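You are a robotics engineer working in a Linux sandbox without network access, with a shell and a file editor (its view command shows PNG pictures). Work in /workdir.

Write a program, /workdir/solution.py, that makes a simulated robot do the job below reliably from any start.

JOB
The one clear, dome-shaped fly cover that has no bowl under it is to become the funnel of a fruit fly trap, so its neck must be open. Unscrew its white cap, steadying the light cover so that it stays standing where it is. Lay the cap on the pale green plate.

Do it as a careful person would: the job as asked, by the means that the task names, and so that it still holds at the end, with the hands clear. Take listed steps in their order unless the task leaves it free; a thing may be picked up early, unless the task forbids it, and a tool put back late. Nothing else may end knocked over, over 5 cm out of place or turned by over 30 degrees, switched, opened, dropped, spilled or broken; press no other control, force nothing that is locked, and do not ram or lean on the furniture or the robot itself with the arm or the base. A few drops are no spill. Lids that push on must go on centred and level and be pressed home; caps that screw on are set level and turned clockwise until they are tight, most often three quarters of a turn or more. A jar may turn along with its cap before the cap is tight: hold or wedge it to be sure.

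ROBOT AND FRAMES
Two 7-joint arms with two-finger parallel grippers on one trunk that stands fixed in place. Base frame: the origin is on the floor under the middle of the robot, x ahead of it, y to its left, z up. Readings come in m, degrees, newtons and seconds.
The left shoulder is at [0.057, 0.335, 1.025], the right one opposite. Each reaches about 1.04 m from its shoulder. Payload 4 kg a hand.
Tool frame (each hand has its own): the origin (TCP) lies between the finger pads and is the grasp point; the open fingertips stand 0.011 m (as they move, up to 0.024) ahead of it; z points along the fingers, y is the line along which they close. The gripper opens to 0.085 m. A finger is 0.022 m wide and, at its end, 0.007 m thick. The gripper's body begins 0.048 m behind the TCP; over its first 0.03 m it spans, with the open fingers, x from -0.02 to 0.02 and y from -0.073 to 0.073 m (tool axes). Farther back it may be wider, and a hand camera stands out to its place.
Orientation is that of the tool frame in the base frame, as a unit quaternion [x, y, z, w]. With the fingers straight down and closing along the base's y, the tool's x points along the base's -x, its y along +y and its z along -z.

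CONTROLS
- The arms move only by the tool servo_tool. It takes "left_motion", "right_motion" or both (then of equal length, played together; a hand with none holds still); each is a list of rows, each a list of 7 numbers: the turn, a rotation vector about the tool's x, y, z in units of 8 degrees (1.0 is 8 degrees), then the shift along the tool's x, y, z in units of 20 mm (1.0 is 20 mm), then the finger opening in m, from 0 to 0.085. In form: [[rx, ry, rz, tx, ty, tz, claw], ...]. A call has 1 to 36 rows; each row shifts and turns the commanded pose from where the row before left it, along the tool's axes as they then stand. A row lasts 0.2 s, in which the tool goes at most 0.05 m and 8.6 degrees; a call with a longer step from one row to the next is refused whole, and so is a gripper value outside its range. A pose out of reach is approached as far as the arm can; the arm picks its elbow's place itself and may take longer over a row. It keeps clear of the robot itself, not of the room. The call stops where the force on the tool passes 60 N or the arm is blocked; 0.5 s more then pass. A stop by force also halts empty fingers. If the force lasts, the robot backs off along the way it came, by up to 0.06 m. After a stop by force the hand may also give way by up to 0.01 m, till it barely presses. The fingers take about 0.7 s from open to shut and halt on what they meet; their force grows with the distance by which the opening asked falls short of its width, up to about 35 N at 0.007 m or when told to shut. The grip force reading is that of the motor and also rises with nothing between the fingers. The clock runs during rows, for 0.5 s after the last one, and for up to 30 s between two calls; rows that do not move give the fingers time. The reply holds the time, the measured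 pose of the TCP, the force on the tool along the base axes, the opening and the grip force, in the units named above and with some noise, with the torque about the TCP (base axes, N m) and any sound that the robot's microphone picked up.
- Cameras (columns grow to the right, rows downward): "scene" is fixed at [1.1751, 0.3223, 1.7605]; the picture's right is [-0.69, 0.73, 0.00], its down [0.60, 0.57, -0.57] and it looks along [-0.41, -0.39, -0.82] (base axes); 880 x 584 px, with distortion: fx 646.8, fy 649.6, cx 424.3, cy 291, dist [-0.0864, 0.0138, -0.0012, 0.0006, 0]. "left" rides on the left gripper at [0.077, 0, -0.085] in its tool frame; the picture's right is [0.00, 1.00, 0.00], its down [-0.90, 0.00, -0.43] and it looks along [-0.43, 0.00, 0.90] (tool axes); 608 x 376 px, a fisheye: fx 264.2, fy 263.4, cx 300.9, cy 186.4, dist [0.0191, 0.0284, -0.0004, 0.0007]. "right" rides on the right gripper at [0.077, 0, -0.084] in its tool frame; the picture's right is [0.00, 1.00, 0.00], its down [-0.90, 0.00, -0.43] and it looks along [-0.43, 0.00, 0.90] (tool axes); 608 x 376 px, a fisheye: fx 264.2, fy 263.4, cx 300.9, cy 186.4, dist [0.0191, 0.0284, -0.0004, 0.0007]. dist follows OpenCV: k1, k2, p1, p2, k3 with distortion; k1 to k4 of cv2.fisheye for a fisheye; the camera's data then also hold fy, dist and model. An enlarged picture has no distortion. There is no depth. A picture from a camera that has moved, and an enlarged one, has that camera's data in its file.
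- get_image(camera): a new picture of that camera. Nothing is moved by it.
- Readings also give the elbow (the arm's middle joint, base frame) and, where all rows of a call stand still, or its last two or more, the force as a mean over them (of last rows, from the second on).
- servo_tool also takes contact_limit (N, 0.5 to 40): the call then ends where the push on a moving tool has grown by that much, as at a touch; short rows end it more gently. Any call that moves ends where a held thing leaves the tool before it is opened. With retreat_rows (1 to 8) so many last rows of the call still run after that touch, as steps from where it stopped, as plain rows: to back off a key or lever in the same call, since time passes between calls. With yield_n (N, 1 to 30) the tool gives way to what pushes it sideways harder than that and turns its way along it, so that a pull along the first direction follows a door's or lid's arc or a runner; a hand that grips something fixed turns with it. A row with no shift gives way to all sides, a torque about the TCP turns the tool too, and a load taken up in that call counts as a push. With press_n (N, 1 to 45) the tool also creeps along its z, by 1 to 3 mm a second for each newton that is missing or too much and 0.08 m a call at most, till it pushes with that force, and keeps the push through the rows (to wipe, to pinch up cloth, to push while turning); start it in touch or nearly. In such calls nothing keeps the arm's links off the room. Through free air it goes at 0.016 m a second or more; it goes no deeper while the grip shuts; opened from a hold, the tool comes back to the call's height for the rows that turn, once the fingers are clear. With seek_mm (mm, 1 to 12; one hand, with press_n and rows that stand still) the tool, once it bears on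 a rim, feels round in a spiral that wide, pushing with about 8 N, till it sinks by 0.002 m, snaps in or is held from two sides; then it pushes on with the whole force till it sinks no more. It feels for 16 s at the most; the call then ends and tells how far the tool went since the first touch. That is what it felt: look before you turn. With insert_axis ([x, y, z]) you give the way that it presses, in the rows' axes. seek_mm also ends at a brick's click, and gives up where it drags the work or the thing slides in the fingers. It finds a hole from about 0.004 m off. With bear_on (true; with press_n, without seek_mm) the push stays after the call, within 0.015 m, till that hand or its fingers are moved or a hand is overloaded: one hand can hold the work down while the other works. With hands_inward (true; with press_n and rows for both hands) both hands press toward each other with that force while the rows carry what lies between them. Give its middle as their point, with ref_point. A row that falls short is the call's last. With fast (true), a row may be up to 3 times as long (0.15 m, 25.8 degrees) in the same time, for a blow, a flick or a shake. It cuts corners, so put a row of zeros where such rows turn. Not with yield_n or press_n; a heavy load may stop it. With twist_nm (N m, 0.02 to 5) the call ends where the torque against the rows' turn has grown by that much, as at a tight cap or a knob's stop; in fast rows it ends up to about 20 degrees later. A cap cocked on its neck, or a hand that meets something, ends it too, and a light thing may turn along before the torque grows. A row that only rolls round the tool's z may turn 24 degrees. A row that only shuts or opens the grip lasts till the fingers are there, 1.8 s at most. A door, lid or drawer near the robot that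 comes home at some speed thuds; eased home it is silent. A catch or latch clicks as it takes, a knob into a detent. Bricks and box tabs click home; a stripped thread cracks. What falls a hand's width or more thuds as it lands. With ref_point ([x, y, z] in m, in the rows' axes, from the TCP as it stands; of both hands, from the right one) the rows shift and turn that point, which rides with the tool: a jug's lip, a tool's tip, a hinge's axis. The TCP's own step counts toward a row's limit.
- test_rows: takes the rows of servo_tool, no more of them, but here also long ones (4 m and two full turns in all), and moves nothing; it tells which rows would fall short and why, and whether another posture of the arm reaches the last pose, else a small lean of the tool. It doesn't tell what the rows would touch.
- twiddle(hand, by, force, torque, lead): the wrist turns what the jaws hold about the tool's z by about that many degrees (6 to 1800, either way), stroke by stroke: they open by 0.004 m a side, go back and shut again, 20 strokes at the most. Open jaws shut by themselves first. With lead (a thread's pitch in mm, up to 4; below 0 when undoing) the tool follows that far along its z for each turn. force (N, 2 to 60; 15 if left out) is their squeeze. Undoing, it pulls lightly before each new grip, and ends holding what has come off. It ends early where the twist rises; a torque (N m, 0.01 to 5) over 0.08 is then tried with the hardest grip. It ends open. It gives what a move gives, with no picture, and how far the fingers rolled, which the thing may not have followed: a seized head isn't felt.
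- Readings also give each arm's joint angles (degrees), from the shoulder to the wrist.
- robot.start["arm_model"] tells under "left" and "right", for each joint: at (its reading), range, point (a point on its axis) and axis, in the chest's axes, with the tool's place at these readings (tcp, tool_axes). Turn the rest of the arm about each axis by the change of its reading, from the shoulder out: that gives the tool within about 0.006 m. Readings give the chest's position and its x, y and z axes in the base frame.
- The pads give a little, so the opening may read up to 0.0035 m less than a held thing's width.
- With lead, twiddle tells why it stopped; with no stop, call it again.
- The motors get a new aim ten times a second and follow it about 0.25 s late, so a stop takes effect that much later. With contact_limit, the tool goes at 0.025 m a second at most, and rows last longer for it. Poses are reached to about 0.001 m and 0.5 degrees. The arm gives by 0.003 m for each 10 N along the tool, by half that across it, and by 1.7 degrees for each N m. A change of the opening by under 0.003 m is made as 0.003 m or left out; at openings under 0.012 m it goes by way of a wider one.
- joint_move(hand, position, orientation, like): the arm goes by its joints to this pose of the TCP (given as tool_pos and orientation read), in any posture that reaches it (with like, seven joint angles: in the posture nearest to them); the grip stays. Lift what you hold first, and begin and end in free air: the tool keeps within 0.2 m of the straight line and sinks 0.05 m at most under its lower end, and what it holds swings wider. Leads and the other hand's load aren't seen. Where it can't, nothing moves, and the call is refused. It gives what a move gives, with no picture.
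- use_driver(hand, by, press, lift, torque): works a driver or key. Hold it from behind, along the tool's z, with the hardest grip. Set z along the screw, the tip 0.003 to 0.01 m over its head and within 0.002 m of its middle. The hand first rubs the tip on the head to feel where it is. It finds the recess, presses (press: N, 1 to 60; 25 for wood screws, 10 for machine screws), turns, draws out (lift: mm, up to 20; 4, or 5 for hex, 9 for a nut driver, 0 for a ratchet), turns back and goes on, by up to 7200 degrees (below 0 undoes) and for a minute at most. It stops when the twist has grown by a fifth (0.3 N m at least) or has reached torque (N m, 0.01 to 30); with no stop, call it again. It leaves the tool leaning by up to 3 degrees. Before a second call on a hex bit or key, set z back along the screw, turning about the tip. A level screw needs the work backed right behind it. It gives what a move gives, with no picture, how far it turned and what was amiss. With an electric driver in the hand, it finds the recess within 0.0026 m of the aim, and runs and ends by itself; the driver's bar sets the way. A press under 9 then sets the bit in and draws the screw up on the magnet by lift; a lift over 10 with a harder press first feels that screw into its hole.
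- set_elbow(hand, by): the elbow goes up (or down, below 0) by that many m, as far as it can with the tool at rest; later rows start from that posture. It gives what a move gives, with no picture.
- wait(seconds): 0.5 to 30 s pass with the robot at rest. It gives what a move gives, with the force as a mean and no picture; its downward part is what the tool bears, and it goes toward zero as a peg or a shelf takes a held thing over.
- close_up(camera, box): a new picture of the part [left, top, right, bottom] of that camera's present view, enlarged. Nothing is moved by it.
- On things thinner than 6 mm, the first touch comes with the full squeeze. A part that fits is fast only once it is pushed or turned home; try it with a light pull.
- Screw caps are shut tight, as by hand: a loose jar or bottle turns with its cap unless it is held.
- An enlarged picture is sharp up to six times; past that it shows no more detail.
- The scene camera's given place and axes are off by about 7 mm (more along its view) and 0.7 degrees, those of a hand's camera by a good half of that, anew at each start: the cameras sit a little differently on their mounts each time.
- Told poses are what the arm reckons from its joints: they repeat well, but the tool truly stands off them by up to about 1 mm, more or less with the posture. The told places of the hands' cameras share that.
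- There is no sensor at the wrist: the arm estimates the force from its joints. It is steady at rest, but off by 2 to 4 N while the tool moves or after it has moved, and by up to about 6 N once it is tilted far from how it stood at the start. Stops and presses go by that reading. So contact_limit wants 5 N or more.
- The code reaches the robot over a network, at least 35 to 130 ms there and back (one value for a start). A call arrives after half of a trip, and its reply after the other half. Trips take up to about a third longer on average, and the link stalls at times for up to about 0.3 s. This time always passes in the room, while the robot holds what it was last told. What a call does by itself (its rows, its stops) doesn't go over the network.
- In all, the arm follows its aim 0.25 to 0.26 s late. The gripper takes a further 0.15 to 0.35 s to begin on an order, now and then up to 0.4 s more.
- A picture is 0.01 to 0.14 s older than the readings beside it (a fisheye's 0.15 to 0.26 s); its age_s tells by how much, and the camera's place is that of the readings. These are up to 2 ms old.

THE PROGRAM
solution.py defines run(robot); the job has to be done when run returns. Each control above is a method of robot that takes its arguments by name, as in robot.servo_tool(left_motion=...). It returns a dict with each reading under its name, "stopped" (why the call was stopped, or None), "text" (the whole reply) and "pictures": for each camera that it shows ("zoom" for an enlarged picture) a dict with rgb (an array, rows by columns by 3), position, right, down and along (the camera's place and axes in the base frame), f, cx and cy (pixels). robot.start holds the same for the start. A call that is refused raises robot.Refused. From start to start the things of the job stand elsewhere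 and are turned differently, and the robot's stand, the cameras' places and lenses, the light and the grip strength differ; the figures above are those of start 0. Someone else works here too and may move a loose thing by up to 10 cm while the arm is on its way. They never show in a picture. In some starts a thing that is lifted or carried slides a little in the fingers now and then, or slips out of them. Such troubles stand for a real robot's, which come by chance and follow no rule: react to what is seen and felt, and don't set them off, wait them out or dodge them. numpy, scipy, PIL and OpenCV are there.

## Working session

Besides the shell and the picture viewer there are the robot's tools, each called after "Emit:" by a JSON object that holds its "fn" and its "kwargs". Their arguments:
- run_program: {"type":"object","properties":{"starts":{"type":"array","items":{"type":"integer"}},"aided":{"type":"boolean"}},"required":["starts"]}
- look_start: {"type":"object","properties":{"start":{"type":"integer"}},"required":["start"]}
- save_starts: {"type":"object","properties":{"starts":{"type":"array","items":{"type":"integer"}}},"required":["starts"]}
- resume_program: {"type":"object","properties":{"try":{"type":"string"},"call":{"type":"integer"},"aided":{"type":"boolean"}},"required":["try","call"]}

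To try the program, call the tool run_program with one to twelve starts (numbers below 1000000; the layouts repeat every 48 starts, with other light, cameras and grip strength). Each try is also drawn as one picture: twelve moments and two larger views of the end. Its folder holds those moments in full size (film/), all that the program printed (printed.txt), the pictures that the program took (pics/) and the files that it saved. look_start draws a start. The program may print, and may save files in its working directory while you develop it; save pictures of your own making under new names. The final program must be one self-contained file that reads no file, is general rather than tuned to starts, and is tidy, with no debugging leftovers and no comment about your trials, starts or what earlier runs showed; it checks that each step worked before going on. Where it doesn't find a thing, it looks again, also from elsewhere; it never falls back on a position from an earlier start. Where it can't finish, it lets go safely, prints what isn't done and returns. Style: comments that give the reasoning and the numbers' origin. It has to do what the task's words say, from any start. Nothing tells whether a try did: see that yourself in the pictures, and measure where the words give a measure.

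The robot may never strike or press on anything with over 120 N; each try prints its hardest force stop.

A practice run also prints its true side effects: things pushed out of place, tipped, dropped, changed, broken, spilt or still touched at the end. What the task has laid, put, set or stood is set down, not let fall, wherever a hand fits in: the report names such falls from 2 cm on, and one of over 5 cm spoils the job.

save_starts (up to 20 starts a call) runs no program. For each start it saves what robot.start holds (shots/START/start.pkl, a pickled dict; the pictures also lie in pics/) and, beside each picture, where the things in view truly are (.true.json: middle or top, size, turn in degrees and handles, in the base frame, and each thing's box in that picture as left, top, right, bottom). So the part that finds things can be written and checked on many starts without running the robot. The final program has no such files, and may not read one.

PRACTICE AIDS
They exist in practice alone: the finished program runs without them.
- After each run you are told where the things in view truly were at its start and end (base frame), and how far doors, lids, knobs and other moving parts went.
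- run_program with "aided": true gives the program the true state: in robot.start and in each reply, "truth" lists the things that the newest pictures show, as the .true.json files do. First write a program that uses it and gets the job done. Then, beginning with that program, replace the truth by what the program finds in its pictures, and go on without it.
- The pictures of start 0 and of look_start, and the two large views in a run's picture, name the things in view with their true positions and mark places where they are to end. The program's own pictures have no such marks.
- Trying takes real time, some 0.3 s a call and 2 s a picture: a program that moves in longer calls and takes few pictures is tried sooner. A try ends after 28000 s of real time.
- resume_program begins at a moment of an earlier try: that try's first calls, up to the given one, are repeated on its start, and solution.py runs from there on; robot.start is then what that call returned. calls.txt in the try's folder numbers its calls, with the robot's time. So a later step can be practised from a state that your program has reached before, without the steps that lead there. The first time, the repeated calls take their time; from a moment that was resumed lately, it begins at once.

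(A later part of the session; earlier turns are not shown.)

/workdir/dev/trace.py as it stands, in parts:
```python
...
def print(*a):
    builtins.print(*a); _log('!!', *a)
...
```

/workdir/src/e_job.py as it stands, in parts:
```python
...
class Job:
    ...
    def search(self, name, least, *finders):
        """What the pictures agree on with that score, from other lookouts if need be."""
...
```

View /tmp/m022.png

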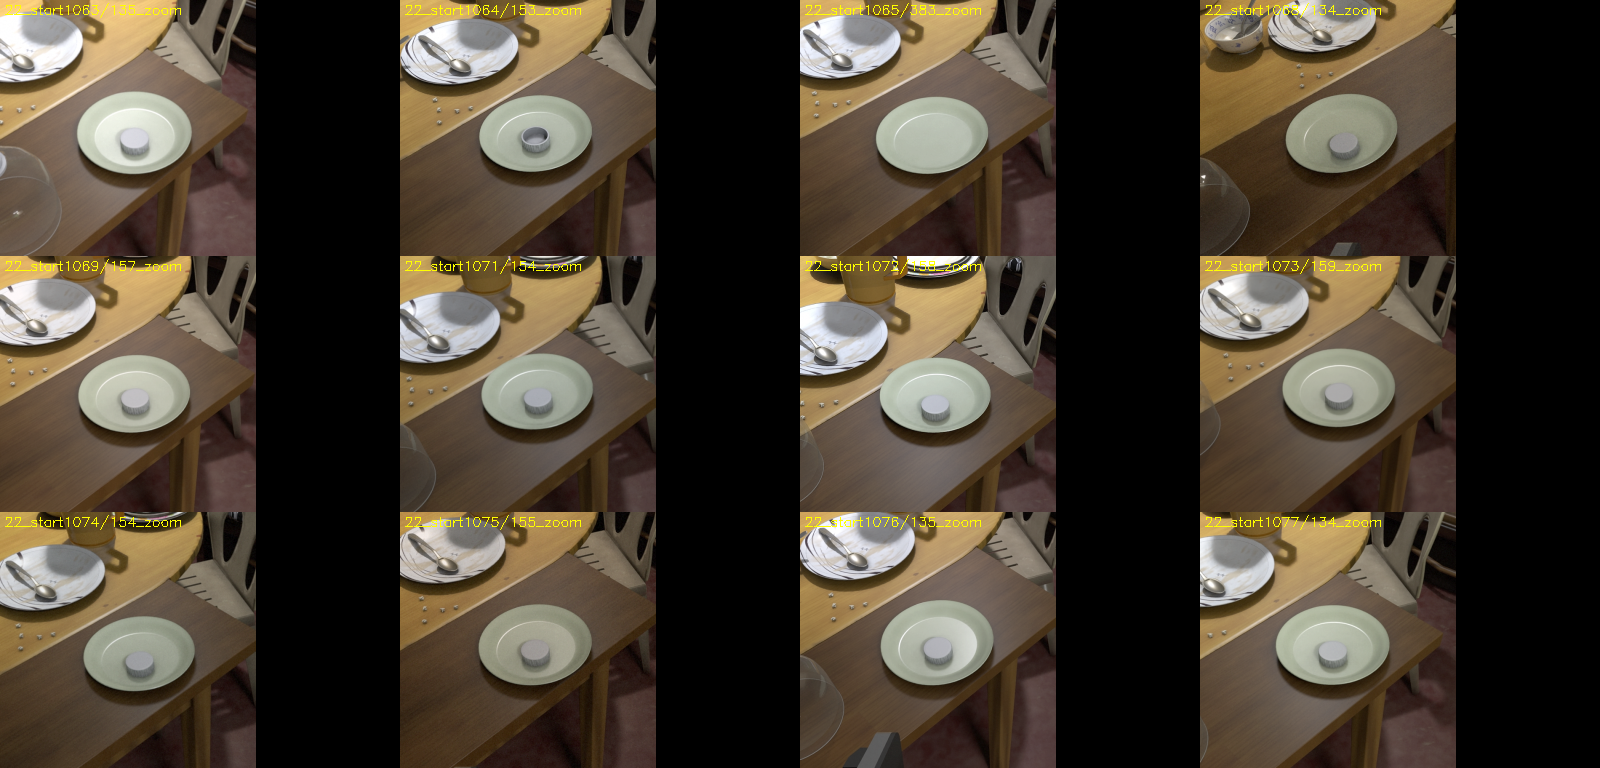

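View /tmp/m023.png

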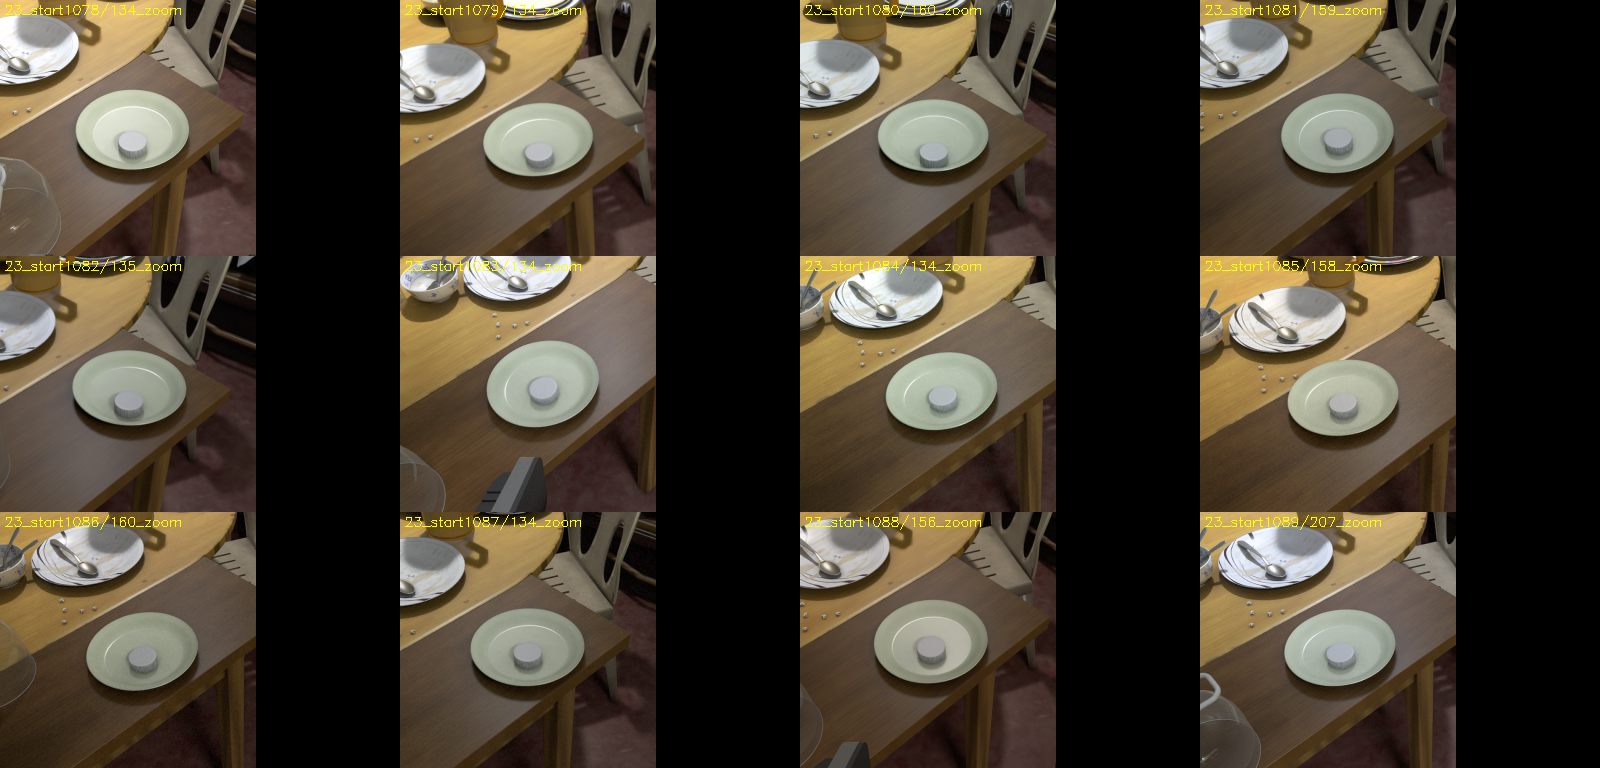

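View /tmp/m024.png

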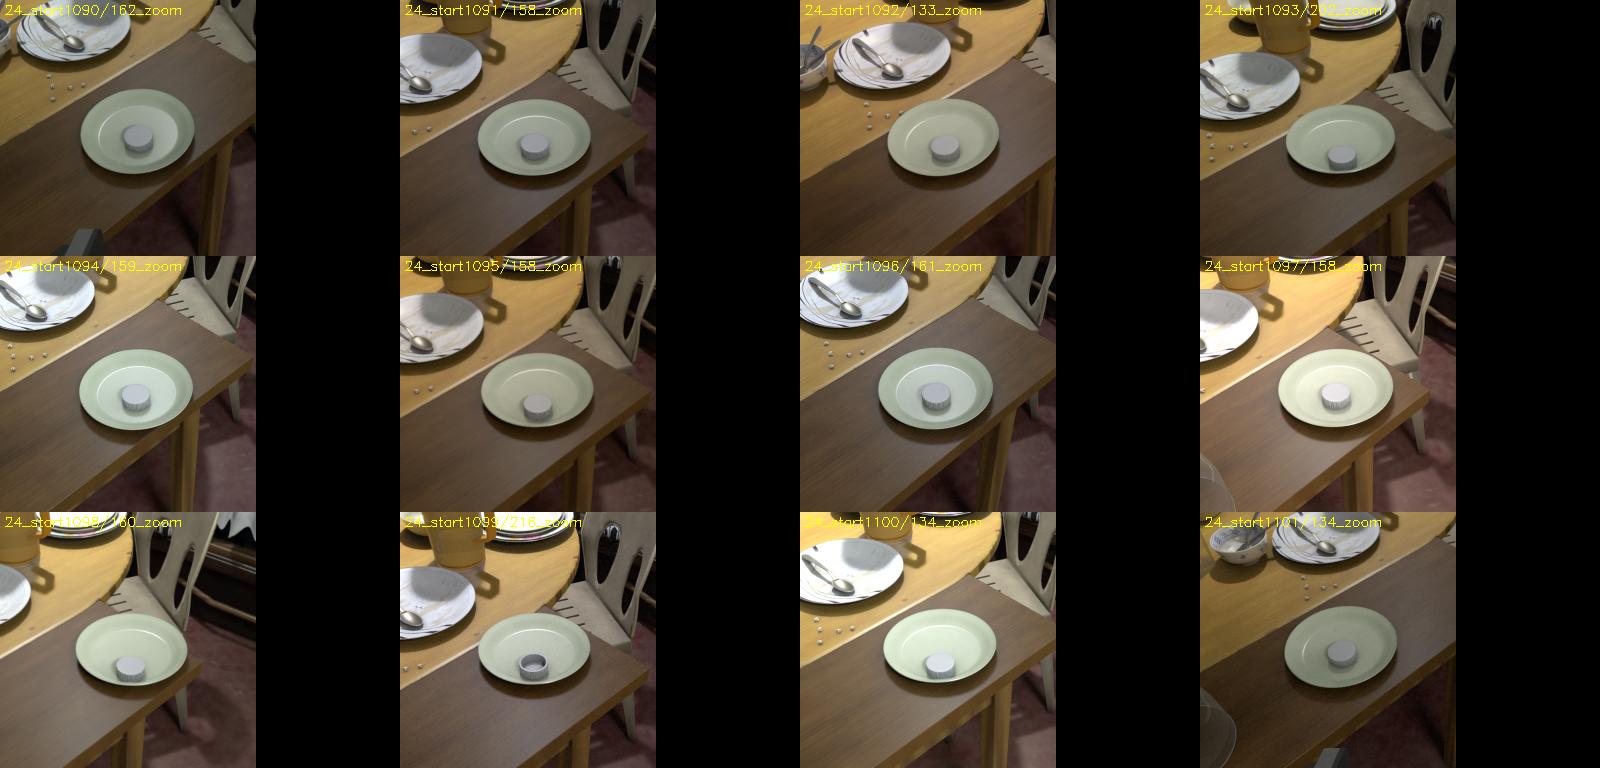

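```bash
cd /workdir && sed -n 56,86p runs/024_start1097/trace.txt | cut -c1-200
```

```text
mv t152 r p[ 0.817 -0.067  0.914] e[ 1.  -2.9  4. ] 0.8 F[-0.4  1.4  0.8] w0.0500 q[-18  67 -51  82  42  -8  14] gap47 oF [-1.3  1.5 -0.4] oz 0.8786   
gr t155 r p[ 0.817 -0.066  0.914] e[ 0.8 -1.7  4.9] 0.3 F[ 0.1  0.4 -4.2] w0.0616 q[-18  66 -51  82  41  -7  14] gap49 oF [-1.6  0.7  2.4] oz 0.8792   
## cap_on_cover [ 0.8223 -0.0627  0.903 ] top [ 0.822  -0.0583  0.903 ] yaw 25.0 plate [ 1.0966 -0.2731  0.753 ] turned 312 
mv t159 r p[ 0.812 -0.057  0.905] e[-1.9  4.7 -4.3] 0.7 F[ 0.6  0.1 -4.6] w0.0616 q[ 62  69  59  82 -66  -1   3] gap25 oF [-1.6 -0.5  3.1] oz 0.8792   
gr t160 r p[ 0.813 -0.06   0.904] e[-1.1  1.4 -5.2] 0.4 F[ 0.9 -0.9 -3. ] w0.0496 q[ 62  69  59  82 -66  -1   3] gap29 oF [-0.2 -0.8  2.1] oz 0.8791   
mv t162 r p[ 0.814 -0.061  0.908] e[-0.1 -0.5 -1.7] 0.2 F[ 1.  -1.6  0. ] w0.0496 q[ 20  52  -1  92  -6 -30   5] gap37 oF [-2.9  2.1  0.6] oz 0.8786   
mv t163 r p[ 0.813 -0.061  0.914] e[-1.1 -0.1 -6. ] 0.5 F[ 1.3 -1.3 -5.9] w0.0496 q[ 20  51  -1  92  -6 -28   5] gap36 oF [-1.8  3.9  3. ] oz 0.8811   
mv t165 r p[ 0.813 -0.06   0.907] e[-0.9  0.6 -2.2] 0.2 F[ 0.8 -3.2  0.8] w0.0496 q[ 20  52  -1  92  -6 -30   5] gap36 oF [0.3 2.9 1.3] oz 0.8774   
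## lift_off False top [ 0.822  -0.0583  0.903 ] yaw 25.0 plate [ 1.0966 -0.2731  0.753 ] turned 338 
gr t167 r p[ 0.813 -0.06   0.908] e[-1.1  0.5 -1.9] 0.3 F[ 0.4  0.8 -3.5] w0.0624 q[ 20  52  -1  92  -6 -30   5] gap34 oF [-1.1  1.3  2.5] oz 0.8794   
## cap_on_cover [ 0.8215 -0.0589  0.903 ] top [ 0.822  -0.0583  0.903 ] yaw 25.0 plate [ 1.0966 -0.2731  0.753 ] turned 338 
mv t170 r p[ 0.813 -0.058  0.905] e[-0.5 -0.8 -4.1] 0.3 F[ 0.2 -0.5 -3. ] w0.0624 q[ 63  70  61  82 -61   0  -3] gap26 oF [-0.8  0.1  3.2] oz 0.8792   
gr t173 r p[ 0.813 -0.057  0.907] e[-0.3  0.4 -2.9] 0.3 F[ 0.2 -0.5 -3.8] w0.0496 q[ 63  70  61  81 -61   1  -3] gap28 oF [-0.6  1.4  3.4] oz 0.8793   
mv t175 r p[ 0.816 -0.066  0.91 ] e[ 0.2 -1.8  0.3] 0.5 F[-1.9 -0.5 -1.6] w0.0496 q[-18  67 -51  82  41  -7  14] gap47 oF [-0.7  3.1  0.1] oz 0.8792   
gr t176 r p[ 0.816 -0.063  0.907] e[-0.5  0.6 -2.5] 0.5 F[-0.3  1.6 -2. ] w0.0624 q[-18  68 -52  81  42  -7  15] gap48 oF [0.  1.6 1.9] oz 0.8796   
## cap_on_cover [ 0.8218 -0.0613  0.903 ] top [ 0.822  -0.0583  0.903 ] yaw 25.0 plate [ 1.0966 -0.2731  0.753 ] turned 390 
mv t180 r p[ 0.814 -0.061  0.91 ] e[ 0.  -0.6  0.3] 0.4 F[ 2.5 -0.2 -2.3] w0.0624 q[ 39  56  10  81 -74 -34  42] gap28 oF [-0.3  0.9  2.5] oz 0.8792   
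gr t182 r p[ 0.814 -0.06   0.91 ] e[-0.1  0.7  0. ] 0.6 F[ 1.5  2.1 -2.5] w0.0496 q[ 39  56  10  80 -75 -34  43] gap29 oF [-0.8 -0.7  3.2] oz 0.8791   
mv t184 r p[ 0.816 -0.066  0.911] e[ 0.4 -2.2  1.5] 0.5 F[-1.3 -0.1  0.3] w0.0496 q[-19  68 -54  82  25  -7  33] gap47 oF [-1.1  2.3  0.5] oz 0.8789   
gr t186 r p[ 0.816 -0.065  0.909] e[ 0.  -0.7 -0.4] 0.5 F[ 0.   1.1 -2.7] w0.0624 q[-19  68 -54  82  25  -7  33] gap49 oF [-1.2  0.2  3. ] oz 0.8793   
## cap_on_cover [ 0.8219 -0.0609  0.903 ] top [ 0.822  -0.0583  0.903 ] yaw 25.0 plate [ 1.0966 -0.2731  0.753 ] turned 442 
mv t189 r p[ 0.814 -0.06   0.91 ] e[-0.3 -0.6  0. ] 0.3 F[ 1.1 -1.  -3. ] w0.0624 q[ 28  56  -9  80 -68 -45  49] gap28 oF [-1.7  0.5  2.6] oz 0.8792   
gr t191 r p[ 0.813 -0.06   0.91 ] e[-0.6  0.1  0.2] 0.4 F[ 1.5  0.2 -3. ] w0.0496 q[ 28  56  -9  80 -68 -45  49] gap30 oF [-2.4 -1.6  2.7] oz 0.8788   
mv t192 r p[ 0.814 -0.062  0.91 ] e[-0.2 -1.3  0.8] 0.2 F[ 0.5 -0.8 -1.7] w0.0496 q[  5  55 -26  91 -21 -33  37] gap36 oF [-1.   0.1  1.2] oz 0.8787   
mv t193 r p[ 0.813 -0.061  0.92 ] e[-0.9 -0.6  0.3] 0.5 F[ 0.9 -0.1 -5.1] w0.0496 q[  5  54 -26  91 -22 -32  37] gap38 oF [-1.3  0.3  3.5] oz 0.8791   
mv t195 r p[ 0.813 -0.061  0.94 ] e[-0.9  0.   0.6] 0.3 F[ 0.4 -1.3 -4.1] w0.0496 q[  6  51 -25  90 -24 -29  38] gap45 oF [ 0.  -0.5  3. ] oz 0.8790   
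## lift_off True top [ 0.822  -0.0583  0.903 ] yaw 25.0 plate [ 1.0966 -0.2731  0.753 ] turned 468 
mv t200 r p[ 1.064 -0.274  0.819] e[-0.4  0.4  0.7] 0.3 F[ 0.6  0.6 -3.5] w0.0496 q[  6  89  20  17 -42  10  23] gap204 oF [0.1 0.8 1.7] oz 0.8791   
## see_plate sc 1.09 top [ 0.822  -0.0583  0.903 ] yaw 25.0 plate [ 1.0883 -0.2779  0.753 ] turned 468 
mv t203 r p[ 1.06  -0.28   0.792] e[-0.2 -0.7  0. ] 0.1 F[ 1.4 -0.9 -3.9] w0.0496 q[  5  91  16  18 -42   6  27] gap204 oF [-0.1  0.3  1.8] oz 0.8790   
mv t204 r p[ 1.06  -0.279  0.78 ] e[0.4 0.2 1. ] 0.1 F[ 0.3 -0.7 -1.7] w0.0496 q[  5  93  18  16 -42   7  24] gap203 oF [0.2 0.4 1.8] oz 0.8791   
```

```bash
cd /workdir && sed -n 17,58p runs/024_start1097/trace.txt | cut -c1-170; python - <<'E'
import glob,re,numpy as np
for d in sorted(glob.glob('runs/02[234]_start*')):
    es=[];on=False;lf=0
    for l in open(d+'/trace.txt'):
        if l.startswith('   plan'): on=True
        if 'lift_off True' in l: on=False
        if 'lift_off False' in l: lf+=1
        m=re.search(r' e\[(.*?)\]',l)
        if on and m and l[:2] in('mv','gr'): es.append(np.linalg.norm(np.array(m[1].split(),float)))
    print(d[-4:], 'max %.1f p90 %.1f'%(max(es),np.percentile(es,90)),lf, end=' | ')
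E
```

```text
   plan {'merit': 171, 'holder': 'left', 'turner': 'right', 'spot': (0.068, 0.008), 'azimuth': -62, 'dip': 24, 'first': -8, 'last': 44}
jm t70 l p[0.849 0.035 1.033] e[0. 0. 0.] 0.0 F[-0.6  1.   1.8] w0.0852 q[  4  65   6  58  68 -68  44] gap400 
mv t72 l p[0.85  0.035 0.998] e[0.6 0.1 0.3] 0.5 F[-1.2 -0.7  3.2] w0.0188 q[  4  68   6  57  67 -70  46] gap413 oF [ 1.  -0.9 -4.2] oz 1.1497   
## cap_on_cover [ 0.8212 -0.0586  0.903 ] top [ 0.822  -0.0583  0.903 ] yaw 25.0 plate [ 1.0966 -0.2731  0.753 ] turned 0 
mv t78 l p[0.851 0.035 0.878] e[ 0.9 -0.3 -0. ] 0.4 F[-0.9 -0.2  3.2] w0.0188 q[  4  81   5  51  65 -71  54] gap469 oF [ 1.  -1.  -4.3] oz 1.1497   
## cap_on_cover [ 0.8212 -0.0587  0.903 ] top [ 0.822  -0.0583  0.903 ] yaw 25.0 plate [ 1.0966 -0.2731  0.753 ] turned 0 
mv t83 l p[ 0.875 -0.009  0.88 ] e[1.4 0.6 1.3] 0.4 F[-0.9  0.9  3. ] w0.0188 q[  7  85   5  41  64 -66  48] gap446 oF [ 0.9 -1.  -4.3] oz 1.1497   
gr t85 l p[ 0.874 -0.01   0.88 ] e[ 0.9 -0.5  0.9] 0.3 F[-0.9  0.5  3.9] w0.0072 q[  7  85   5  41  64 -66  48] gap445 oF [ 0.9 -1.  -4.3] oz 1.1497   
jm t88 r p[ 0.771 -0.075  1.033] e[0. 0. 0.] 0.0 F[ 0.6 -0.1 -3.7] w0.0852 q[ 21  35   0  97  -9 -18   7] gap123 
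mv t90 r p[ 0.77  -0.074  0.986] e[-0.4  0.2 -0.6] 0.3 F[ 2.3  0.  -2.3] w0.0624 q[ 22  39   1 100  -6 -26   4] gap96 oF [-1.1 -0.1  3.1] oz 0.8794   
## cap_on_cover [ 0.8216 -0.0592  0.903 ] top [ 0.822  -0.0583  0.903 ] yaw 25.0 plate [ 1.0966 -0.2731  0.753 ] turned 0 
mv t96 r p[ 0.814 -0.061  0.906] e[ 0.5  0.3 -0.4] 0.3 F[-0.3  0.  -2.1] w0.0624 q[ 21  52   0  92  -5 -29   3] gap34 oF [-0.6 -0.9  3. ] oz 0.8794   
mv t98 r p[ 0.813 -0.057  0.905] e[-0.1  0.6 -1.1] 0.2 F[ 0.4 -0.4 -4.2] w0.0624 q[ 63  71  62  81 -62   2  -3] gap25 oF [-1.6  0.4  2.7] oz 0.8791   
gr t99 r p[ 0.813 -0.058  0.906] e[-0.3  0.1  0. ] 0.2 F[-0.2 -2.1 -3.5] w0.0500 q[ 63  71  62  82 -62   1  -3] gap29 oF [-0.9  1.7  3.8] oz 0.8789   
mv t102 r p[ 0.818 -0.067  0.911] e[ 2.3 -3.3  3.9] 1.0 F[-0.1 -1.6  1. ] w0.0500 q[-18  66 -50  82  42  -9  13] gap47 oF [-0.6  5.1  3.4] oz 0.8786   
gr t104 r p[ 0.818 -0.069  0.912] e[ 1.9 -5.   4.8] 1.6 F[-0.1  1.6 -4.8] w0.0616 q[-18  66 -49  82  42  -9  14] gap50 oF [-0.3  0.1  3. ] oz 0.8791   
## cap_on_cover [ 0.8238 -0.0634  0.903 ] top [ 0.822  -0.0583  0.903 ] yaw 25.0 plate [ 1.0966 -0.2731  0.753 ] turned 52 
mv t108 r p[ 0.814 -0.057  0.902] e[-1.9  5.2 -5.2] 1.7 F[ 1.5 -0.7 -3.6] w0.0616 q[ 62  69  60  81 -49   1 -14] gap23 oF [-1.1  2.1  2.4] oz 0.8793   
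gr t110 r p[ 0.813 -0.059  0.903] e[-2.2  3.5 -4.5] 1.5 F[-0.7 -1.9 -1.5] w0.0496 q[ 62  69  60  81 -49   1 -14] gap29 oF [-0.1  2.5  3.5] oz 0.8790   
mv t112 r p[ 0.816 -0.064  0.906] e[ 0.3 -0.2 -1.2] 0.8 F[-1.4 -3.7 -0.3] w0.0496 q[-17  66 -49  81  46  -8   8] gap48 oF [-0.5  6.3  3.1] oz 0.8779   
gr t114 r p[ 0.814 -0.059  0.902] e[-1.7  4.9 -5.1] 1.5 F[ 1.9 -0.7 -2.8] w0.0628 q[-18  68 -51  81  46  -6   8] gap42 oF [-2.6  1.8  4.1] oz 0.8793   
## cap_on_cover [ 0.8217 -0.061   0.903 ] top [ 0.822  -0.0583  0.903 ] yaw 25.0 plate [ 1.0966 -0.2731  0.753 ] turned 104 
mv t118 r p[ 0.813 -0.06   0.908] e[-0.5 -0.1  0.1] 0.2 F[ 1.3  1.  -3.6] w0.0628 q[ 63  70  61  82 -61   0  -3] gap27 oF [-0.8  1.   3.4] oz 0.8793   
gr t120 r p[ 0.813 -0.059  0.907] e[-0.5  0.6 -0.6] 0.2 F[ 1.1  1.3 -3.7] w0.0500 q[ 62  70  60  82 -61   0  -3] gap29 oF [-1.1 -0.6  2.8] oz 0.8789   
mv t122 r p[ 0.817 -0.066  0.912] e[ 0.6 -2.4  3.3] 1.1 F[-1.8  0.2 -0.8] w0.0500 q[-18  66 -50  82  40  -9  16] gap47 oF [-0.4  1.6  3.2] oz 0.8787   
gr t124 r p[ 0.816 -0.064  0.908] e[-0.1  0.3  0.3] 0.3 F[-0.7 -0.4 -3.9] w0.0616 q[-18  68 -52  82  41  -7  16] gap48 oF [-1.4 -0.7  2.7] oz 0.8792   
## cap_on_cover [ 0.8224 -0.0611  0.903 ] top [ 0.822  -0.0583  0.903 ] yaw 25.0 plate [ 1.0966 -0.2731  0.753 ] turned 156 
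mv t129 r p[ 0.814 -0.06   0.908] e[-0.7 -0.4 -0.2] 0.5 F[ 0.9 -0.2 -3. ] w0.0616 q[ 63  71  62  82 -67   1   2] gap27 oF [-2.7 -0.2  2.8] oz 0.8792   
gr t130 r p[ 0.813 -0.06   0.908] e[-1.6  0.2 -0.6] 0.3 F[ 0.5  1.6 -3.3] w0.0500 q[ 63  70  62  82 -67   0   2] gap29 oF [-0.7 -2.2  2.6] oz 0.8790   
mv t133 r p[ 0.817 -0.068  0.912] e[ 0.7 -3.9  3. ] 1.3 F[-0.5  0.4 -1. ] w0.0500 q[-18  66 -50  82  41  -9  15] gap48 oF [-1.   2.4 -0.6] oz 0.8787   
gr t135 r p[ 0.815 -0.065  0.909] e[-1.1 -0.6  0. ] 0.4 F[-0.8  0.7 -5.1] w0.0616 q[-18  67 -50  82  41  -8  14] gap49 oF [-1.4  0.6  1.6] oz 0.8794   
## cap_on_cover [ 0.8229 -0.0622  0.903 ] top [ 0.822  -0.0583  0.903 ] yaw 25.0 plate [ 1.0966 -0.2731  0.753 ] turned 208 
mv t139 r p[ 0.814 -0.061  0.909] e[-0.7  0.1  0.1] 0.5 F[ 2.  -0.5 -3.4] w0.0616 q[ 62  70  61  82 -64   0   1] gap28 oF [-1.6  0.3  2.8] oz 0.8794   
gr t140 r p[ 0.814 -0.06   0.909] e[-0.9  0.8  0.4] 0.6 F[ 0.3  0.5 -3.4] w0.0500 q[ 62  69  60  82 -64   0   1] gap30 oF [-1.  -1.7  2. ] oz 0.8792   
mv t143 r p[ 0.818 -0.067  0.914] e[ 1.4 -2.7  4.3] 1.0 F[-1.5 -0.2  0.5] w0.0500 q[-18  67 -51  82  41  -8  15] gap48 oF [0.2 2.4 0. ] oz 0.8791   
gr t144 r p[ 0.816 -0.064  0.909] e[-0.1 -0.4 -0.4] 0.3 F[-0.2  0.7 -3.5] w0.0616 q[-18  67 -51  82  41  -7  14] gap48 oF [-1.1  1.   1.8] oz 0.8792   
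## cap_on_cover [ 0.8228 -0.062   0.903 ] top [ 0.822  -0.0583  0.903 ] yaw 25.0 plate [ 1.0966 -0.2731  0.753 ] turned 260 
mv t148 r p[ 0.815 -0.062  0.908] e[ 0.2 -1.  -0.9] 0.2 F[ 1.   0.9 -2.8] w0.0616 q[ 63  70  62  81 -65   1   1] gap28 oF [-2.2  0.4  1.3] oz 0.8790   
gr t150 r p[ 0.815 -0.06   0.909] e[-0.1  0.3 -0.8] 0.2 F[ 0.2  0.8 -1.8] w0.0500 q[ 63  70  62  82 -65   1   1] gap29 oF [-2.2 -2.3  1.2] oz 0.8788   
mv t152 r p[ 0.817 -0.067  0.914] e[ 1.  -2.9  4. ] 0.8 F[-0.4  1.4  0.8] w0.0500 q[-18  67 -51  82  42  -8  14] gap47 oF [-1.3  1.5 -0.4] oz 0.8786   
gr t155 r p[ 0.817 -0.066  0.914] e[ 0.8 -1.7  4.9] 0.3 F[ 0.1  0.4 -4.2] w0.0616 q[-18  66 -51  82  41  -7  14] gap49 oF [-1.6  0.7  2.4] oz 0.8792   
## cap_on_cover [ 0.8223 -0.0627  0.903 ] top [ 0.822  -0.0583  0.903 ] yaw 25.0 plate [ 1.0966 -0.2731  0.753 ] turned 312 
1063 max 1.8 p90 1.3 0 | 1064 max 1.9 p90 1.2 0 | 1065 max 6.7 p90 4.8 0 | 1068 max 1.3 p90 1.1 0 | 1069 max 2.3 p90 1.4 0 | 1071 max 7.5 p90 5.9 0 | 1072 max 2.2 p90 1.6 0 | 1073 max 1.7 p90 1.3 0 | 1074 max 2.0 p90 1.6 0 | 1075 max 2.0 p90 1.3 0 | 1076 max 1.8 p90 1.2 0 | 1077 max 2.1 p90 1.5 0 | 1078 max 1.5 p90 1.2 0 | 1079 max 2.0 p90 1.2 0 | 1080 max 1.6 p90 1.3 0 | 1081 max 2.7 p90 2.4 0 | 1082 max 2.9 p90 1.6 0 | 1083 max 1.6 p90 1.1 0 | 1084 max 1.8 p90 1.4 0 | 1085 max 1.6 p90 1.1 0 | 1086 max 1.7 p90 1.2 0 | 1087 max 2.3 p90 1.6 0 | 1088 max 2.1 p90 1.4 0 | 1089 max 1.5 p90 1.3 0 | 1090 max 1.8 p90 1.4 0 | 1091 max 2.0 p90 1.7 0 | 1092 max 1.9 p90 1.4 0 | 1093 max 3.0 p90 1.3 0 | 1094 max 2.0 p90 1.5 0 | 1095 max 2.3 p90 1.5 0 | 1096 max 1.8 p90 1.3 0 | 1097 max 7.6 p90 6.1 1 | 1098 max 1.2 p90 1.1 0 | 1099 max 1.1 p90 1.0 0 | 1100 max 4.0 p90 2.8 0 | 1101 max 1.4 p90 1.2 0 | 
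```

```bash
cd /workdir && for s in 022_start1065 022_start1071; do echo == $s; awk '/plan \{/{on=1} on{print} /lift_off True/{n=NR} n&&NR>n+3{exit}' runs/$s/trace.txt | grep -v '^##' | cut -c1-125 | sed -n '1p;9,60p'; done; grep -h 'plan {' runs/02[234]*/trace.txt | grep "'dip': 24" | cut -c1-150
```

```text
== 022_start1065
   plan {'merit': 153, 'holder': 'left', 'turner': 'right', 'spot': (0.0636, -0.021), 'azimuth': 2, 'dip': 40, 'first': 45, '
mv t103 r p[0.723 0.172 0.908] e[-0.2  0.   0.2] 0.2 F[-1.  -0.4 -1. ] w0.0624 q[ 21  58 -15  61 -40  26  70] gap19 oF [ 1.2 
mv t105 r p[0.721 0.174 0.908] e[0.2 0.1 0.9] 0.4 F[ 1.1  0.  -2.2] w0.0624 q[ 33  53  -3  71 -44  10  53] gap14 oF [ 1.5  4.
gr t106 r p[0.721 0.174 0.907] e[0.2 0.1 0. ] 0.4 F[-0.3  0.  -2.4] w0.0500 q[ 33  53  -3  71 -44  10  53] gap13 oF [ 1.2  4.
mv t108 r p[0.722 0.175 0.908] e[-3.5  2.9  0.5] 0.4 F[-3.2  0.1 -2.1] w0.0500 q[ 18  67 -18  41 -34  51  77] gap20 oF [ 5.2 
gr t109 r p[0.725 0.172 0.908] e[0.  0.2 0.7] 0.4 F[-0.9  0.  -2.1] w0.0620 q[ 18  67 -17  40 -34  52  77] gap19 oF [ 1.7  3.
mv t112 r p[0.715 0.178 0.908] e[ 0.4 -0.9 -0.2] 0.3 F[ 0.6 -0.7 -2.2] w0.0620 q[ 34  53  -2  71 -47  10  54] gap7 oF [ 1.7  
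gr t113 r p[0.715 0.179 0.907] e[ 0.1 -0.7 -0.6] 0.4 F[ 1.1 -0.6 -1.1] w0.0496 q[ 34  53  -2  71 -47  10  54] gap7 oF [ 1.4  
mv t115 r p[0.722 0.174 0.907] e[-3.3  2.4 -0.8] 0.5 F[-4.   0.7 -2.6] w0.0496 q[ 18  67 -18  42 -35  50  78] gap19 oF [ 3.8 
gr t117 r p[0.722 0.174 0.907] e[-3.   2.4 -0.7] 0.6 F[-1.1 -0.7 -1.8] w0.0624 q[ 18  67 -18  41 -35  50  78] gap18 oF [ 2.2 
mv t120 r p[0.718 0.178 0.908] e[ 2.9 -2.6  0. ] 0.7 F[ 0.9  0.1 -1.1] w0.0624 q[ 34  53  -2  71 -44   9  51] gap9 oF [ 2.6  
gr t121 r p[0.717 0.178 0.908] e[ 2.  -1.6  0.1] 0.5 F[-1.4  1.5 -1.1] w0.0500 q[ 34  53  -2  71 -44   9  51] gap7 oF [ 4.2  
mv t123 r p[0.725 0.172 0.909] e[-0.3  0.7  0.3] 0.3 F[-4.7  3.2 -1.2] w0.0500 q[ 18  67 -18  41 -34  50  77] gap21 oF [ 6.5 
gr t125 r p[0.724 0.174 0.908] e[-0.9  1.7 -0.1] 0.4 F[-1.1 -0.8 -1.4] w0.0620 q[ 18  67 -18  41 -34  50  77] gap19 oF [ 2.3 
mv t128 r p[0.722 0.172 0.91 ] e[ 3.5 -4.7  1.3] 0.7 F[ 1.  -1.  -1.1] w0.0620 q[ 33  53  -2  71 -42  10  50] gap16 oF [ 2.  
gr t130 r p[0.72  0.175 0.909] e[ 1.1 -1.8  0.5] 0.3 F[-1.5  1.1 -1.4] w0.0496 q[ 33  53  -3  71 -42  10  50] gap12 oF [ 3.2 
mv t132 r p[0.726 0.171 0.91 ] e[ 0.4 -0.7  0.8] 0.4 F[-2.4  3.2 -1.3] w0.0496 q[ 17  67 -20  40 -31  51  75] gap22 oF [ 3.4 
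gr t133 r p[0.725 0.173 0.91 ] e[-0.4  0.8  0.8] 0.1 F[-0.3  0.6 -1.7] w0.0616 q[ 17  67 -21  40 -30  50  76] gap20 oF [ 1.8 
mv t136 r p[0.723 0.171 0.909] e[ 3.7 -5.2  0.1] 0.6 F[-0.3  0.  -0.7] w0.0616 q[ 32  53  -3  71 -40  10  48] gap16 oF [ 2.1 
gr t138 r p[0.72  0.174 0.909] e[ 1.1 -2.6  0.4] 0.2 F[-1.8  1.6 -1. ] w0.0496 q[ 32  53  -4  71 -40  10  48] gap13 oF [ 3.3 
mv t140 r p[0.726 0.17  0.91 ] e[ 0.3 -1.9  0.6] 0.3 F[-2.9  2.9 -0.5] w0.0496 q[ 16  67 -23  41 -28  50  75] gap22 oF [ 3.5 
gr t142 r p[0.725 0.172 0.91 ] e[-0.7 -0.2  0.4] 0.1 F[-0.9 -0.8 -1.7] w0.0624 q[ 16  67 -23  41 -28  50  75] gap20 oF [ 1.8 
mv t145 r p[0.724 0.171 0.909] e[ 4.  -5.4 -0.6] 0.6 F[ 0.6  0.5 -2.1] w0.0624 q[ 32  53  -5  71 -37   9  46] gap16 oF [ 2.3 
gr t146 r p[0.721 0.173 0.908] e[ 1.9 -2.7 -1.1] 0.2 F[-1.1  1.3 -1.1] w0.0500 q[ 31  53  -5  71 -37   9  46] gap13 oF [ 4.  
mv t148 r p[0.726 0.17  0.909] e[ 1.  -2.2 -1.1] 0.4 F[-3.   2.1 -1.9] w0.0500 q[ 15  68 -26  40 -25  50  74] gap21 oF [ 4.2 
gr t150 r p[0.726 0.171 0.909] e[ 0.5 -0.4 -1.1] 0.2 F[-0.4 -0.8 -1.4] w0.0620 q[ 16  68 -26  40 -25  50  74] gap19 oF [ 0.6 
mv t154 r p[0.723 0.17  0.909] e[ 2.3 -4.7 -0.3] 0.3 F[ 0.1 -1.2 -3.2] w0.0620 q[ 31  53  -6  71 -34   9  44] gap17 oF [ 0.6 
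gr t155 r p[0.721 0.172 0.911] e[ 0.8 -2.6  1.1] 0.1 F[-1.7  0.5 -0.2] w0.0496 q[ 31  53  -6  71 -34   9  44] gap16 oF [ 3.2 
mv t157 r p[0.726 0.169 0.911] e[ 1.  -2.9  0.7] 0.3 F[-3.3  2.3 -1. ] w0.0496 q[ 15  68 -28  41 -23  49  73] gap22 oF [ 3.3 
gr t158 r p[0.728 0.167 0.91 ] e[ 3.1 -5.1 -0.4] 0.5 F[-0.6  0.4 -2.7] w0.0624 q[ 15  68 -27  40 -22  49  72] gap20 oF [ 2.8 
mv t162 r p[0.721 0.173 0.91 ] e[ 0.8 -1.2  0.1] 0.1 F[ 0.2 -0.6 -2.3] w0.0624 q[ 31  53  -7  71 -32   9  42] gap15 oF [ 2.7 
gr t163 r p[0.721 0.174 0.91 ] e[ 0.6 -1.   0.4] 0.1 F[ 0.3  0.2 -2.3] w0.0496 q[ 31  53  -7  71 -32   9  42] gap15 oF [ 2.8 
mv t165 r p[0.725 0.171 0.91 ] e[-0.2 -0.5  0.2] 0.1 F[-1.2 -1.8 -1.2] w0.0496 q[ 15  68 -28  41 -22  49  73] gap22 oF [ 2.5 
gr t167 r p[0.725 0.171 0.91 ] e[-0.4 -0.4  0. ] 0.1 F[-1.1 -2.1 -1.8] w0.0628 q[ 15  68 -28  41 -22  49  73] gap21 oF [ 2.7 
mv t170 r p[0.72  0.176 0.911] e[0.1 1.3 1. ] 0.3 F[-1.9  0.9 -1.5] w0.0628 q[ 31  53  -7  70 -31   9  42] gap14 oF [ 2.3  3.
gr t171 r p[0.721 0.175 0.91 ] e[ 0.5  0.4 -0.4] 0.3 F[ 0.6 -0.1 -0.5] w0.0500 q[ 31  53  -7  70 -31   9  42] gap14 oF [ 2.2 
mv t173 r p[0.726 0.172 0.91 ] e[ 0.5  0.  -0.3] 0.2 F[-2.3 -0.3 -2.4] w0.0500 q[ 14  69 -30  40 -20  49  72] gap22 oF [ 2.7 
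gr t174 r p[0.726 0.172 0.91 ] e[ 0.7  0.1 -0.3] 0.1 F[-0.7  0.2 -1.6] w0.0620 q[ 14  69 -30  40 -20  49  72] gap21 oF [ 1.3 
mv t177 r p[0.721 0.174 0.912] e[ 0.7 -0.8  1.3] 0.4 F[ 0.1 -0.2 -3.3] w0.0620 q[ 31  53  -7  70 -29   9  39] gap16 oF [ 2.  
gr t179 r p[0.72  0.174 0.911] e[-0.5 -0.7  0.3] 0.3 F[ 0.2 -0.8 -1.4] w0.0496 q[ 31  53  -7  70 -29   9  39] gap15 oF [ 1.8 
mv t180 r p[0.723 0.172 0.91 ] e[-0.4 -0.4  0.2] 0.3 F[ 0.5 -1.4 -2.1] w0.0496 q[ 17  59 -24  61 -25  23  60] gap23 oF [ 1.5 
mv t181 r p[0.722 0.171 0.92 ] e[-0.8 -1.2 -0.3] 0.3 F[ 0.5 -1.1 -2. ] w0.0496 q[ 17  58 -24  61 -25  24  60] gap30 oF [ 1.3 
mv t183 r p[0.722 0.172 0.94 ] e[-0.7  0.   0.1] 0.3 F[ 0.3 -1.2 -2.3] w0.0496 q[ 18  56 -23  60 -25  26  58] gap45 oF [ 1.5 
mv t186 r p[0.83  0.031 0.816] e[0. 0. 0.] 0.0 F[ 0.5 -1.3 -2. ] w0.0348 q[  8  67 -23  62 -25   9  57] gap98 oF [ 1.3  3.  -
!! Trouble: the cap has slipped out of the fingers.
gr t187 r p[0.83  0.031 0.816] e[-0.1  0.2  0. ] 0.2 F[ 0.4 -1.1 -1.9] w0.0620 q[  8  67 -23  62 -25   9  57] gap96 oF [ 1.3 
mv t190 r p[0.801 0.005 1.03 ] e[-0.6 -0.3 -0.5] 0.1 F[ 0.2 -0.8 -1.9] w0.0620 q[ 11  45 -13  63 -23  29  43] gap181 oF [ 1.5
== 022_start1071
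   plan {'merit': 152, 'holder': 'left', 'turner': 'right', 'spot': (0.0636, -0.021), 'azimuth': -16, 'dip': 32, 'first': 31,
mv t99 r p[0.868 0.005 0.906] e[ 0.7 -0.3  0.4] 0.4 F[0.7 1.  2. ] w0.0621 q[  5  64 -19  56 -53  24  86] gap11 oF [0.2 3.  4
mv t100 r p[0.866 0.008 0.906] e[0.4 0.2 0.8] 0.2 F[ 0.9  1.6 -0.1] w0.0623 q[  9  60 -23  66 -61  -3  84] gap10 oF [0.7 2.8 
gr t101 r p[0.865 0.008 0.906] e[-0.   0.3  0.7] 0.2 F[0.2 1.1 0.5] w0.0496 q[  9  60 -23  66 -61  -3  83] gap11 oF [1.1 3.  
mv t103 r p[0.868 0.006 0.907] e[-1.8  1.8  1. ] 0.1 F[-3.6  1.2  1.4] w0.0496 q[  5  75 -12  28 -47  55  82] gap14 oF [3.6 2
gr t105 r p[0.867 0.007 0.906] e[-2.6  2.4  0.8] 0.2 F[0.7 0.1 0. ] w0.0615 q[  5  75 -12  29 -47  54  83] gap12 oF [0.4 2.9 
mv t108 r p[0.867 0.008 0.905] e[ 3.1 -3.5 -0.5] 0.4 F[0.4 1.9 0. ] w0.0615 q[  8  61 -25  66 -62  -4  85] gap10 oF [0.8 2.6 
gr t109 r p[0.866 0.011 0.906] e[ 2.  -0.9 -0. ] 0.4 F[-0.4  3.1  0. ] w0.0496 q[  8  61 -25  66 -62  -4  85] gap11 oF [ 1.9 
mv t111 r p[0.87  0.006 0.906] e[0.3 1.4 0.1] 0.3 F[-3.5  5.1 -0.6] w0.0496 q[  5  76 -11  26 -48  56  82] gap15 oF [ 4.8 -0.
gr t113 r p[0.87  0.007 0.906] e[ 0.2  2.4 -0.3] 0.3 F[ 0.7  0.8 -0.2] w0.0629 q[  5  76 -11  26 -48  56  82] gap12 oF [0.9 3
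mv t116 r p[0.868 0.003 0.906] e[ 2.9 -6.7 -0.5] 0.4 F[ 0.4  1.9 -0.9] w0.0629 q[  8  60 -24  66 -63  -3  86] gap10 oF [0.2 2
gr t118 r p[0.866 0.008 0.907] e[ 0.9 -1.9  1.1] 0.3 F[-1.1  2.9  0.6] w0.0496 q[  8  60 -24  66 -63  -3  86] gap12 oF [2.2 1
mv t120 r p[0.87  0.004 0.908] e[-0.1 -1.1  1.3] 0.3 F[-4.1  3.9  1.1] w0.0496 q[  5  75 -12  27 -47  55  82] gap16 oF [ 5.1 
gr t122 r p[0.869 0.005 0.908] e[-0.6 -0.   1.4] 0.2 F[ 0.2 -0.1  0.5] w0.0623 q[  5  75 -12  27 -47  55  82] gap14 oF [0.3 2
mv t124 r p[0.869 0.003 0.905] e[ 3.8 -6.3 -1.2] 0.5 F[-0.9  2.5  0.5] w0.0629 q[  8  61 -24  66 -62  -3  85] gap10 oF [1.3 2
gr t126 r p[0.866 0.007 0.906] e[ 1.2 -2.   0.1] 0.2 F[-3.1  3.6  0.6] w0.0496 q[  8  61 -24  66 -62  -3  85] gap11 oF [3.4 0
mv t128 r p[0.87  0.003 0.907] e[ 0.5 -2.  -0. ] 0.2 F[-4.6  3.9  1.8] w0.0496 q[  4  75 -13  28 -46  54  82] gap15 oF [5.4 0
gr t130 r p[0.87  0.004 0.907] e[-0.3 -0.7  0.2] 0.3 F[0.2 0.5 0.4] w0.0623 q[  5  75 -14  28 -46  54  82] gap13 oF [0.6 3.6 
mv t133 r p[0.869 0.002 0.905] e[ 3.6 -6.1 -1.7] 0.4 F[0.6 1.6 1.1] w0.0623 q[  8  60 -23  66 -60  -2  82] gap10 oF [0.9 0.5 
gr t135 r p[0.866 0.006 0.906] e[ 1.2 -2.  -1.1] 0.3 F[-2.6  2.9  2.8] w0.0496 q[  8  60 -23  66 -60  -2  82] gap10 oF [ 3.3 
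mv t136 r p[0.871 0.002 0.906] e[ 1.2 -2.8 -1. ] 0.3 F[-4.8  3.3  2.7] w0.0496 q[  4  76 -14  26 -44  55  81] gap15 oF [5.2 0
gr t139 r p[0.87  0.004 0.908] e[ 0.2 -1.1  0.5] 0.4 F[-0.7  0.9 -0.3] w0.0623 q[  4  75 -15  28 -44  54  82] gap14 oF [2.1 3
mv t142 r p[0.87  0.002 0.907] e[ 4.1 -5.2 -0.3] 0.4 F[0.7 1.2 1.1] w0.0623 q[  9  60 -22  66 -59  -2  81] gap12 oF [2.7 2.5 
gr t143 r p[0.867 0.006 0.907] e[ 1.7 -1.   0.1] 0.4 F[-1.8  2.   2.4] w0.0496 q[  9  60 -22  66 -59  -2  81] gap12 oF [4.5 0
mv t145 r p[0.871 0.003 0.908] e[ 1.4 -1.7  0.4] 0.2 F[-4.2  2.3  2.2] w0.0496 q[  4  76 -16  26 -43  55  81] gap16 oF [5.3 0
gr t147 r p[0.87  0.004 0.908] e[ 0.4 -0.7  0.3] 0.2 F[0.2 0.4 0.4] w0.0623 q[  4  76 -16  27 -43  55  81] gap14 oF [1.2 3.  
mv t150 r p[0.87  0.002 0.907] e[ 3.8 -4.6 -1. ] 0.3 F[ 1.4  1.  -0.3] w0.0623 q[  9  60 -21  66 -57  -2  78] gap12 oF [1.1 2
gr t152 r p[0.868 0.005 0.907] e[ 1.7 -1.8 -0.4] 0.2 F[ 0.1  3.5 -0.2] w0.0496 q[  9  60 -22  66 -57  -2  78] gap13 oF [2.5 0
mv t153 r p[0.871 0.003 0.908] e[ 1.4 -1.9 -0.1] 0.1 F[-2.   2.4  0.6] w0.0496 q[  4  76 -16  27 -43  55  81] gap17 oF [3.5 0
gr t155 r p[0.874 0.    0.908] e[ 3.6 -4.6  0.3] 0.5 F[ 0.5  0.5 -0.6] w0.0615 q[  4  76 -16  26 -43  55  81] gap16 oF [0.6 3
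mv t158 r p[0.867 0.004 0.908] e[ 1.1 -2.3 -0.2] 0.6 F[ 1.  -0.1  0.1] w0.0615 q[ 10  59 -18  66 -58   0  77] gap12 oF [0.6 3
gr t159 r p[0.865 0.006 0.908] e[-0.3 -0.1 -0.1] 0.5 F[0.7 0.2 0.2] w0.0496 q[ 11  59 -18  66 -58   0  77] gap12 oF [0.8 3.1 
mv t161 r p[0.87  0.004 0.908] e[-0.1 -0.7  0.2] 0.6 F[-0.8  0.3  0.3] w0.0496 q[  4  75 -17  27 -41  55  80] gap17 oF [3.8 4
gr t162 r p[0.87  0.005 0.908] e[ 0.   0.1 -0. ] 0.4 F[ 0.3  0.9 -0.2] w0.0623 q[  4  75 -17  27 -41  54  80] gap15 oF [0.8 3
mv t165 r p[0.866 0.005 0.908] e[ 0.2 -1.   0.1] 0.3 F[ 1.4  1.7 -0.3] w0.0623 q[  8  60 -23  66 -58  -2  80] gap11 oF [1.  3
gr t166 r p[0.866 0.006 0.908] e[-0.3  0.   0.1] 0.3 F[ 0.6  1.1 -0.3] w0.0496 q[  9  60 -23  66 -58  -2  80] gap12 oF [1.3 3
mv t168 r p[0.87  0.003 0.909] e[-0.4 -1.5  0.4] 0.3 F[-0.2 -0.5  2.7] w0.0496 q[  4  76 -17  27 -42  55  81] gap17 oF [1.7 2
gr t169 r p[0.869 0.004 0.908] e[-0.5 -0.4  0.1] 0.3 F[0.6 0.4 1.1] w0.0623 q[  4  76 -17  26 -42  55  81] gap14 oF [1.2 2.8 
mv t172 r p[0.866 0.006 0.908] e[ 0.5 -0.9 -0.7] 0.1 F[-0.1  1.6 -0.3] w0.0623 q[  9  60 -23  66 -61  -2  83] gap11 oF [0.9 2
gr t173 r p[0.866 0.007 0.908] e[-0.  -0.  -0.4] 0.4 F[ 0.2  1.4 -0.2] w0.0496 q[  9  60 -23  66 -61  -3  83] gap13 oF [1.1 2
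mv t175 r p[0.868 0.005 0.908] e[ 0.1 -0.7 -0.2] 0.3 F[-0.9  1.5  0.2] w0.0496 q[  5  64 -18  56 -53  24  85] gap14 oF [1.5 2
mv t176 r p[0.868 0.006 0.918] e[ 0.2  0.4 -0.6] 0.3 F[-0.8  1.3 -1. ] w0.0496 q[  6  63 -17  55 -53  24  84] gap21 oF [1.1 2
mv t178 r p[0.868 0.006 0.938] e[-0.1 -0.1 -0.2] 0.3 F[ 0.6  0.8 -2. ] w0.0496 q[  6  61 -15  55 -52  26  80] gap37 oF [1.  2
mv t182 r p[ 1.036 -0.219  0.814] e[ 0.1 -0.7 -0.9] 0.2 F[1.  1.4 1. ] w0.0496 q[ 12  85  34  24 -56  19  24] gap147 oF [1.2 
mv t184 r p[ 1.045 -0.217  0.791] e[-0.2  0.4  0.5] 0.7 F[0.3 1.2 0.5] w0.0496 q[ 11  91  42  13 -52  21  12] gap136 oF [1.1 
mv t186 r p[ 1.044 -0.216  0.779] e[-0.3  0.6  1.2] 0.7 F[ 0.8 -0.1  0.5] w0.0496 q[ 10  92  42  11 -51  21  10] gap132 oF [1
   plan {'merit': 158, 'holder': 'left', 'turner': 'right', 'spot': (0.0636, 0.021), 'azimuth': -71, 'dip': 24, 'first': 8, 'last': 60}
   plan {'merit': 171, 'holder': 'left', 'turner': 'right', 'spot': (0.068, 0.008), 'azimuth': -31, 'dip': 24, 'first': 7, 'last': 59}
   plan {'merit': 145, 'holder': 'right', 'turner': 'left', 'spot': (0.068, -0.008), 'azimuth': 36, 'dip': 24, 'first': -49, 'last': 3}
   plan {'merit': 147, 'holder': 'left', 'turner': 'right', 'spot': (0.0636, 0.021), 'azimuth': -56, 'dip': 24, 'first': -1, 'last': 51}
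   plan {'merit': 152, 'holder': 'left', 'turner': 'right', 'spot': (0.0636, 0.021), 'azimuth': -56, 'dip': 24, 'first': -1, 'last': 51}
   plan {'merit': 171, 'holder': 'left', 'turner': 'right', 'spot': (0.068, 0.008), 'azimuth': -62, 'dip': 24, 'first': -8, 'last': 44}
   plan {'merit': 161, 'holder': 'left', 'turner': 'right', 'spot': (0.0636, 0.021), 'azimuth': -69, 'dip': 24, 'first': 1, 'last': 53}
```

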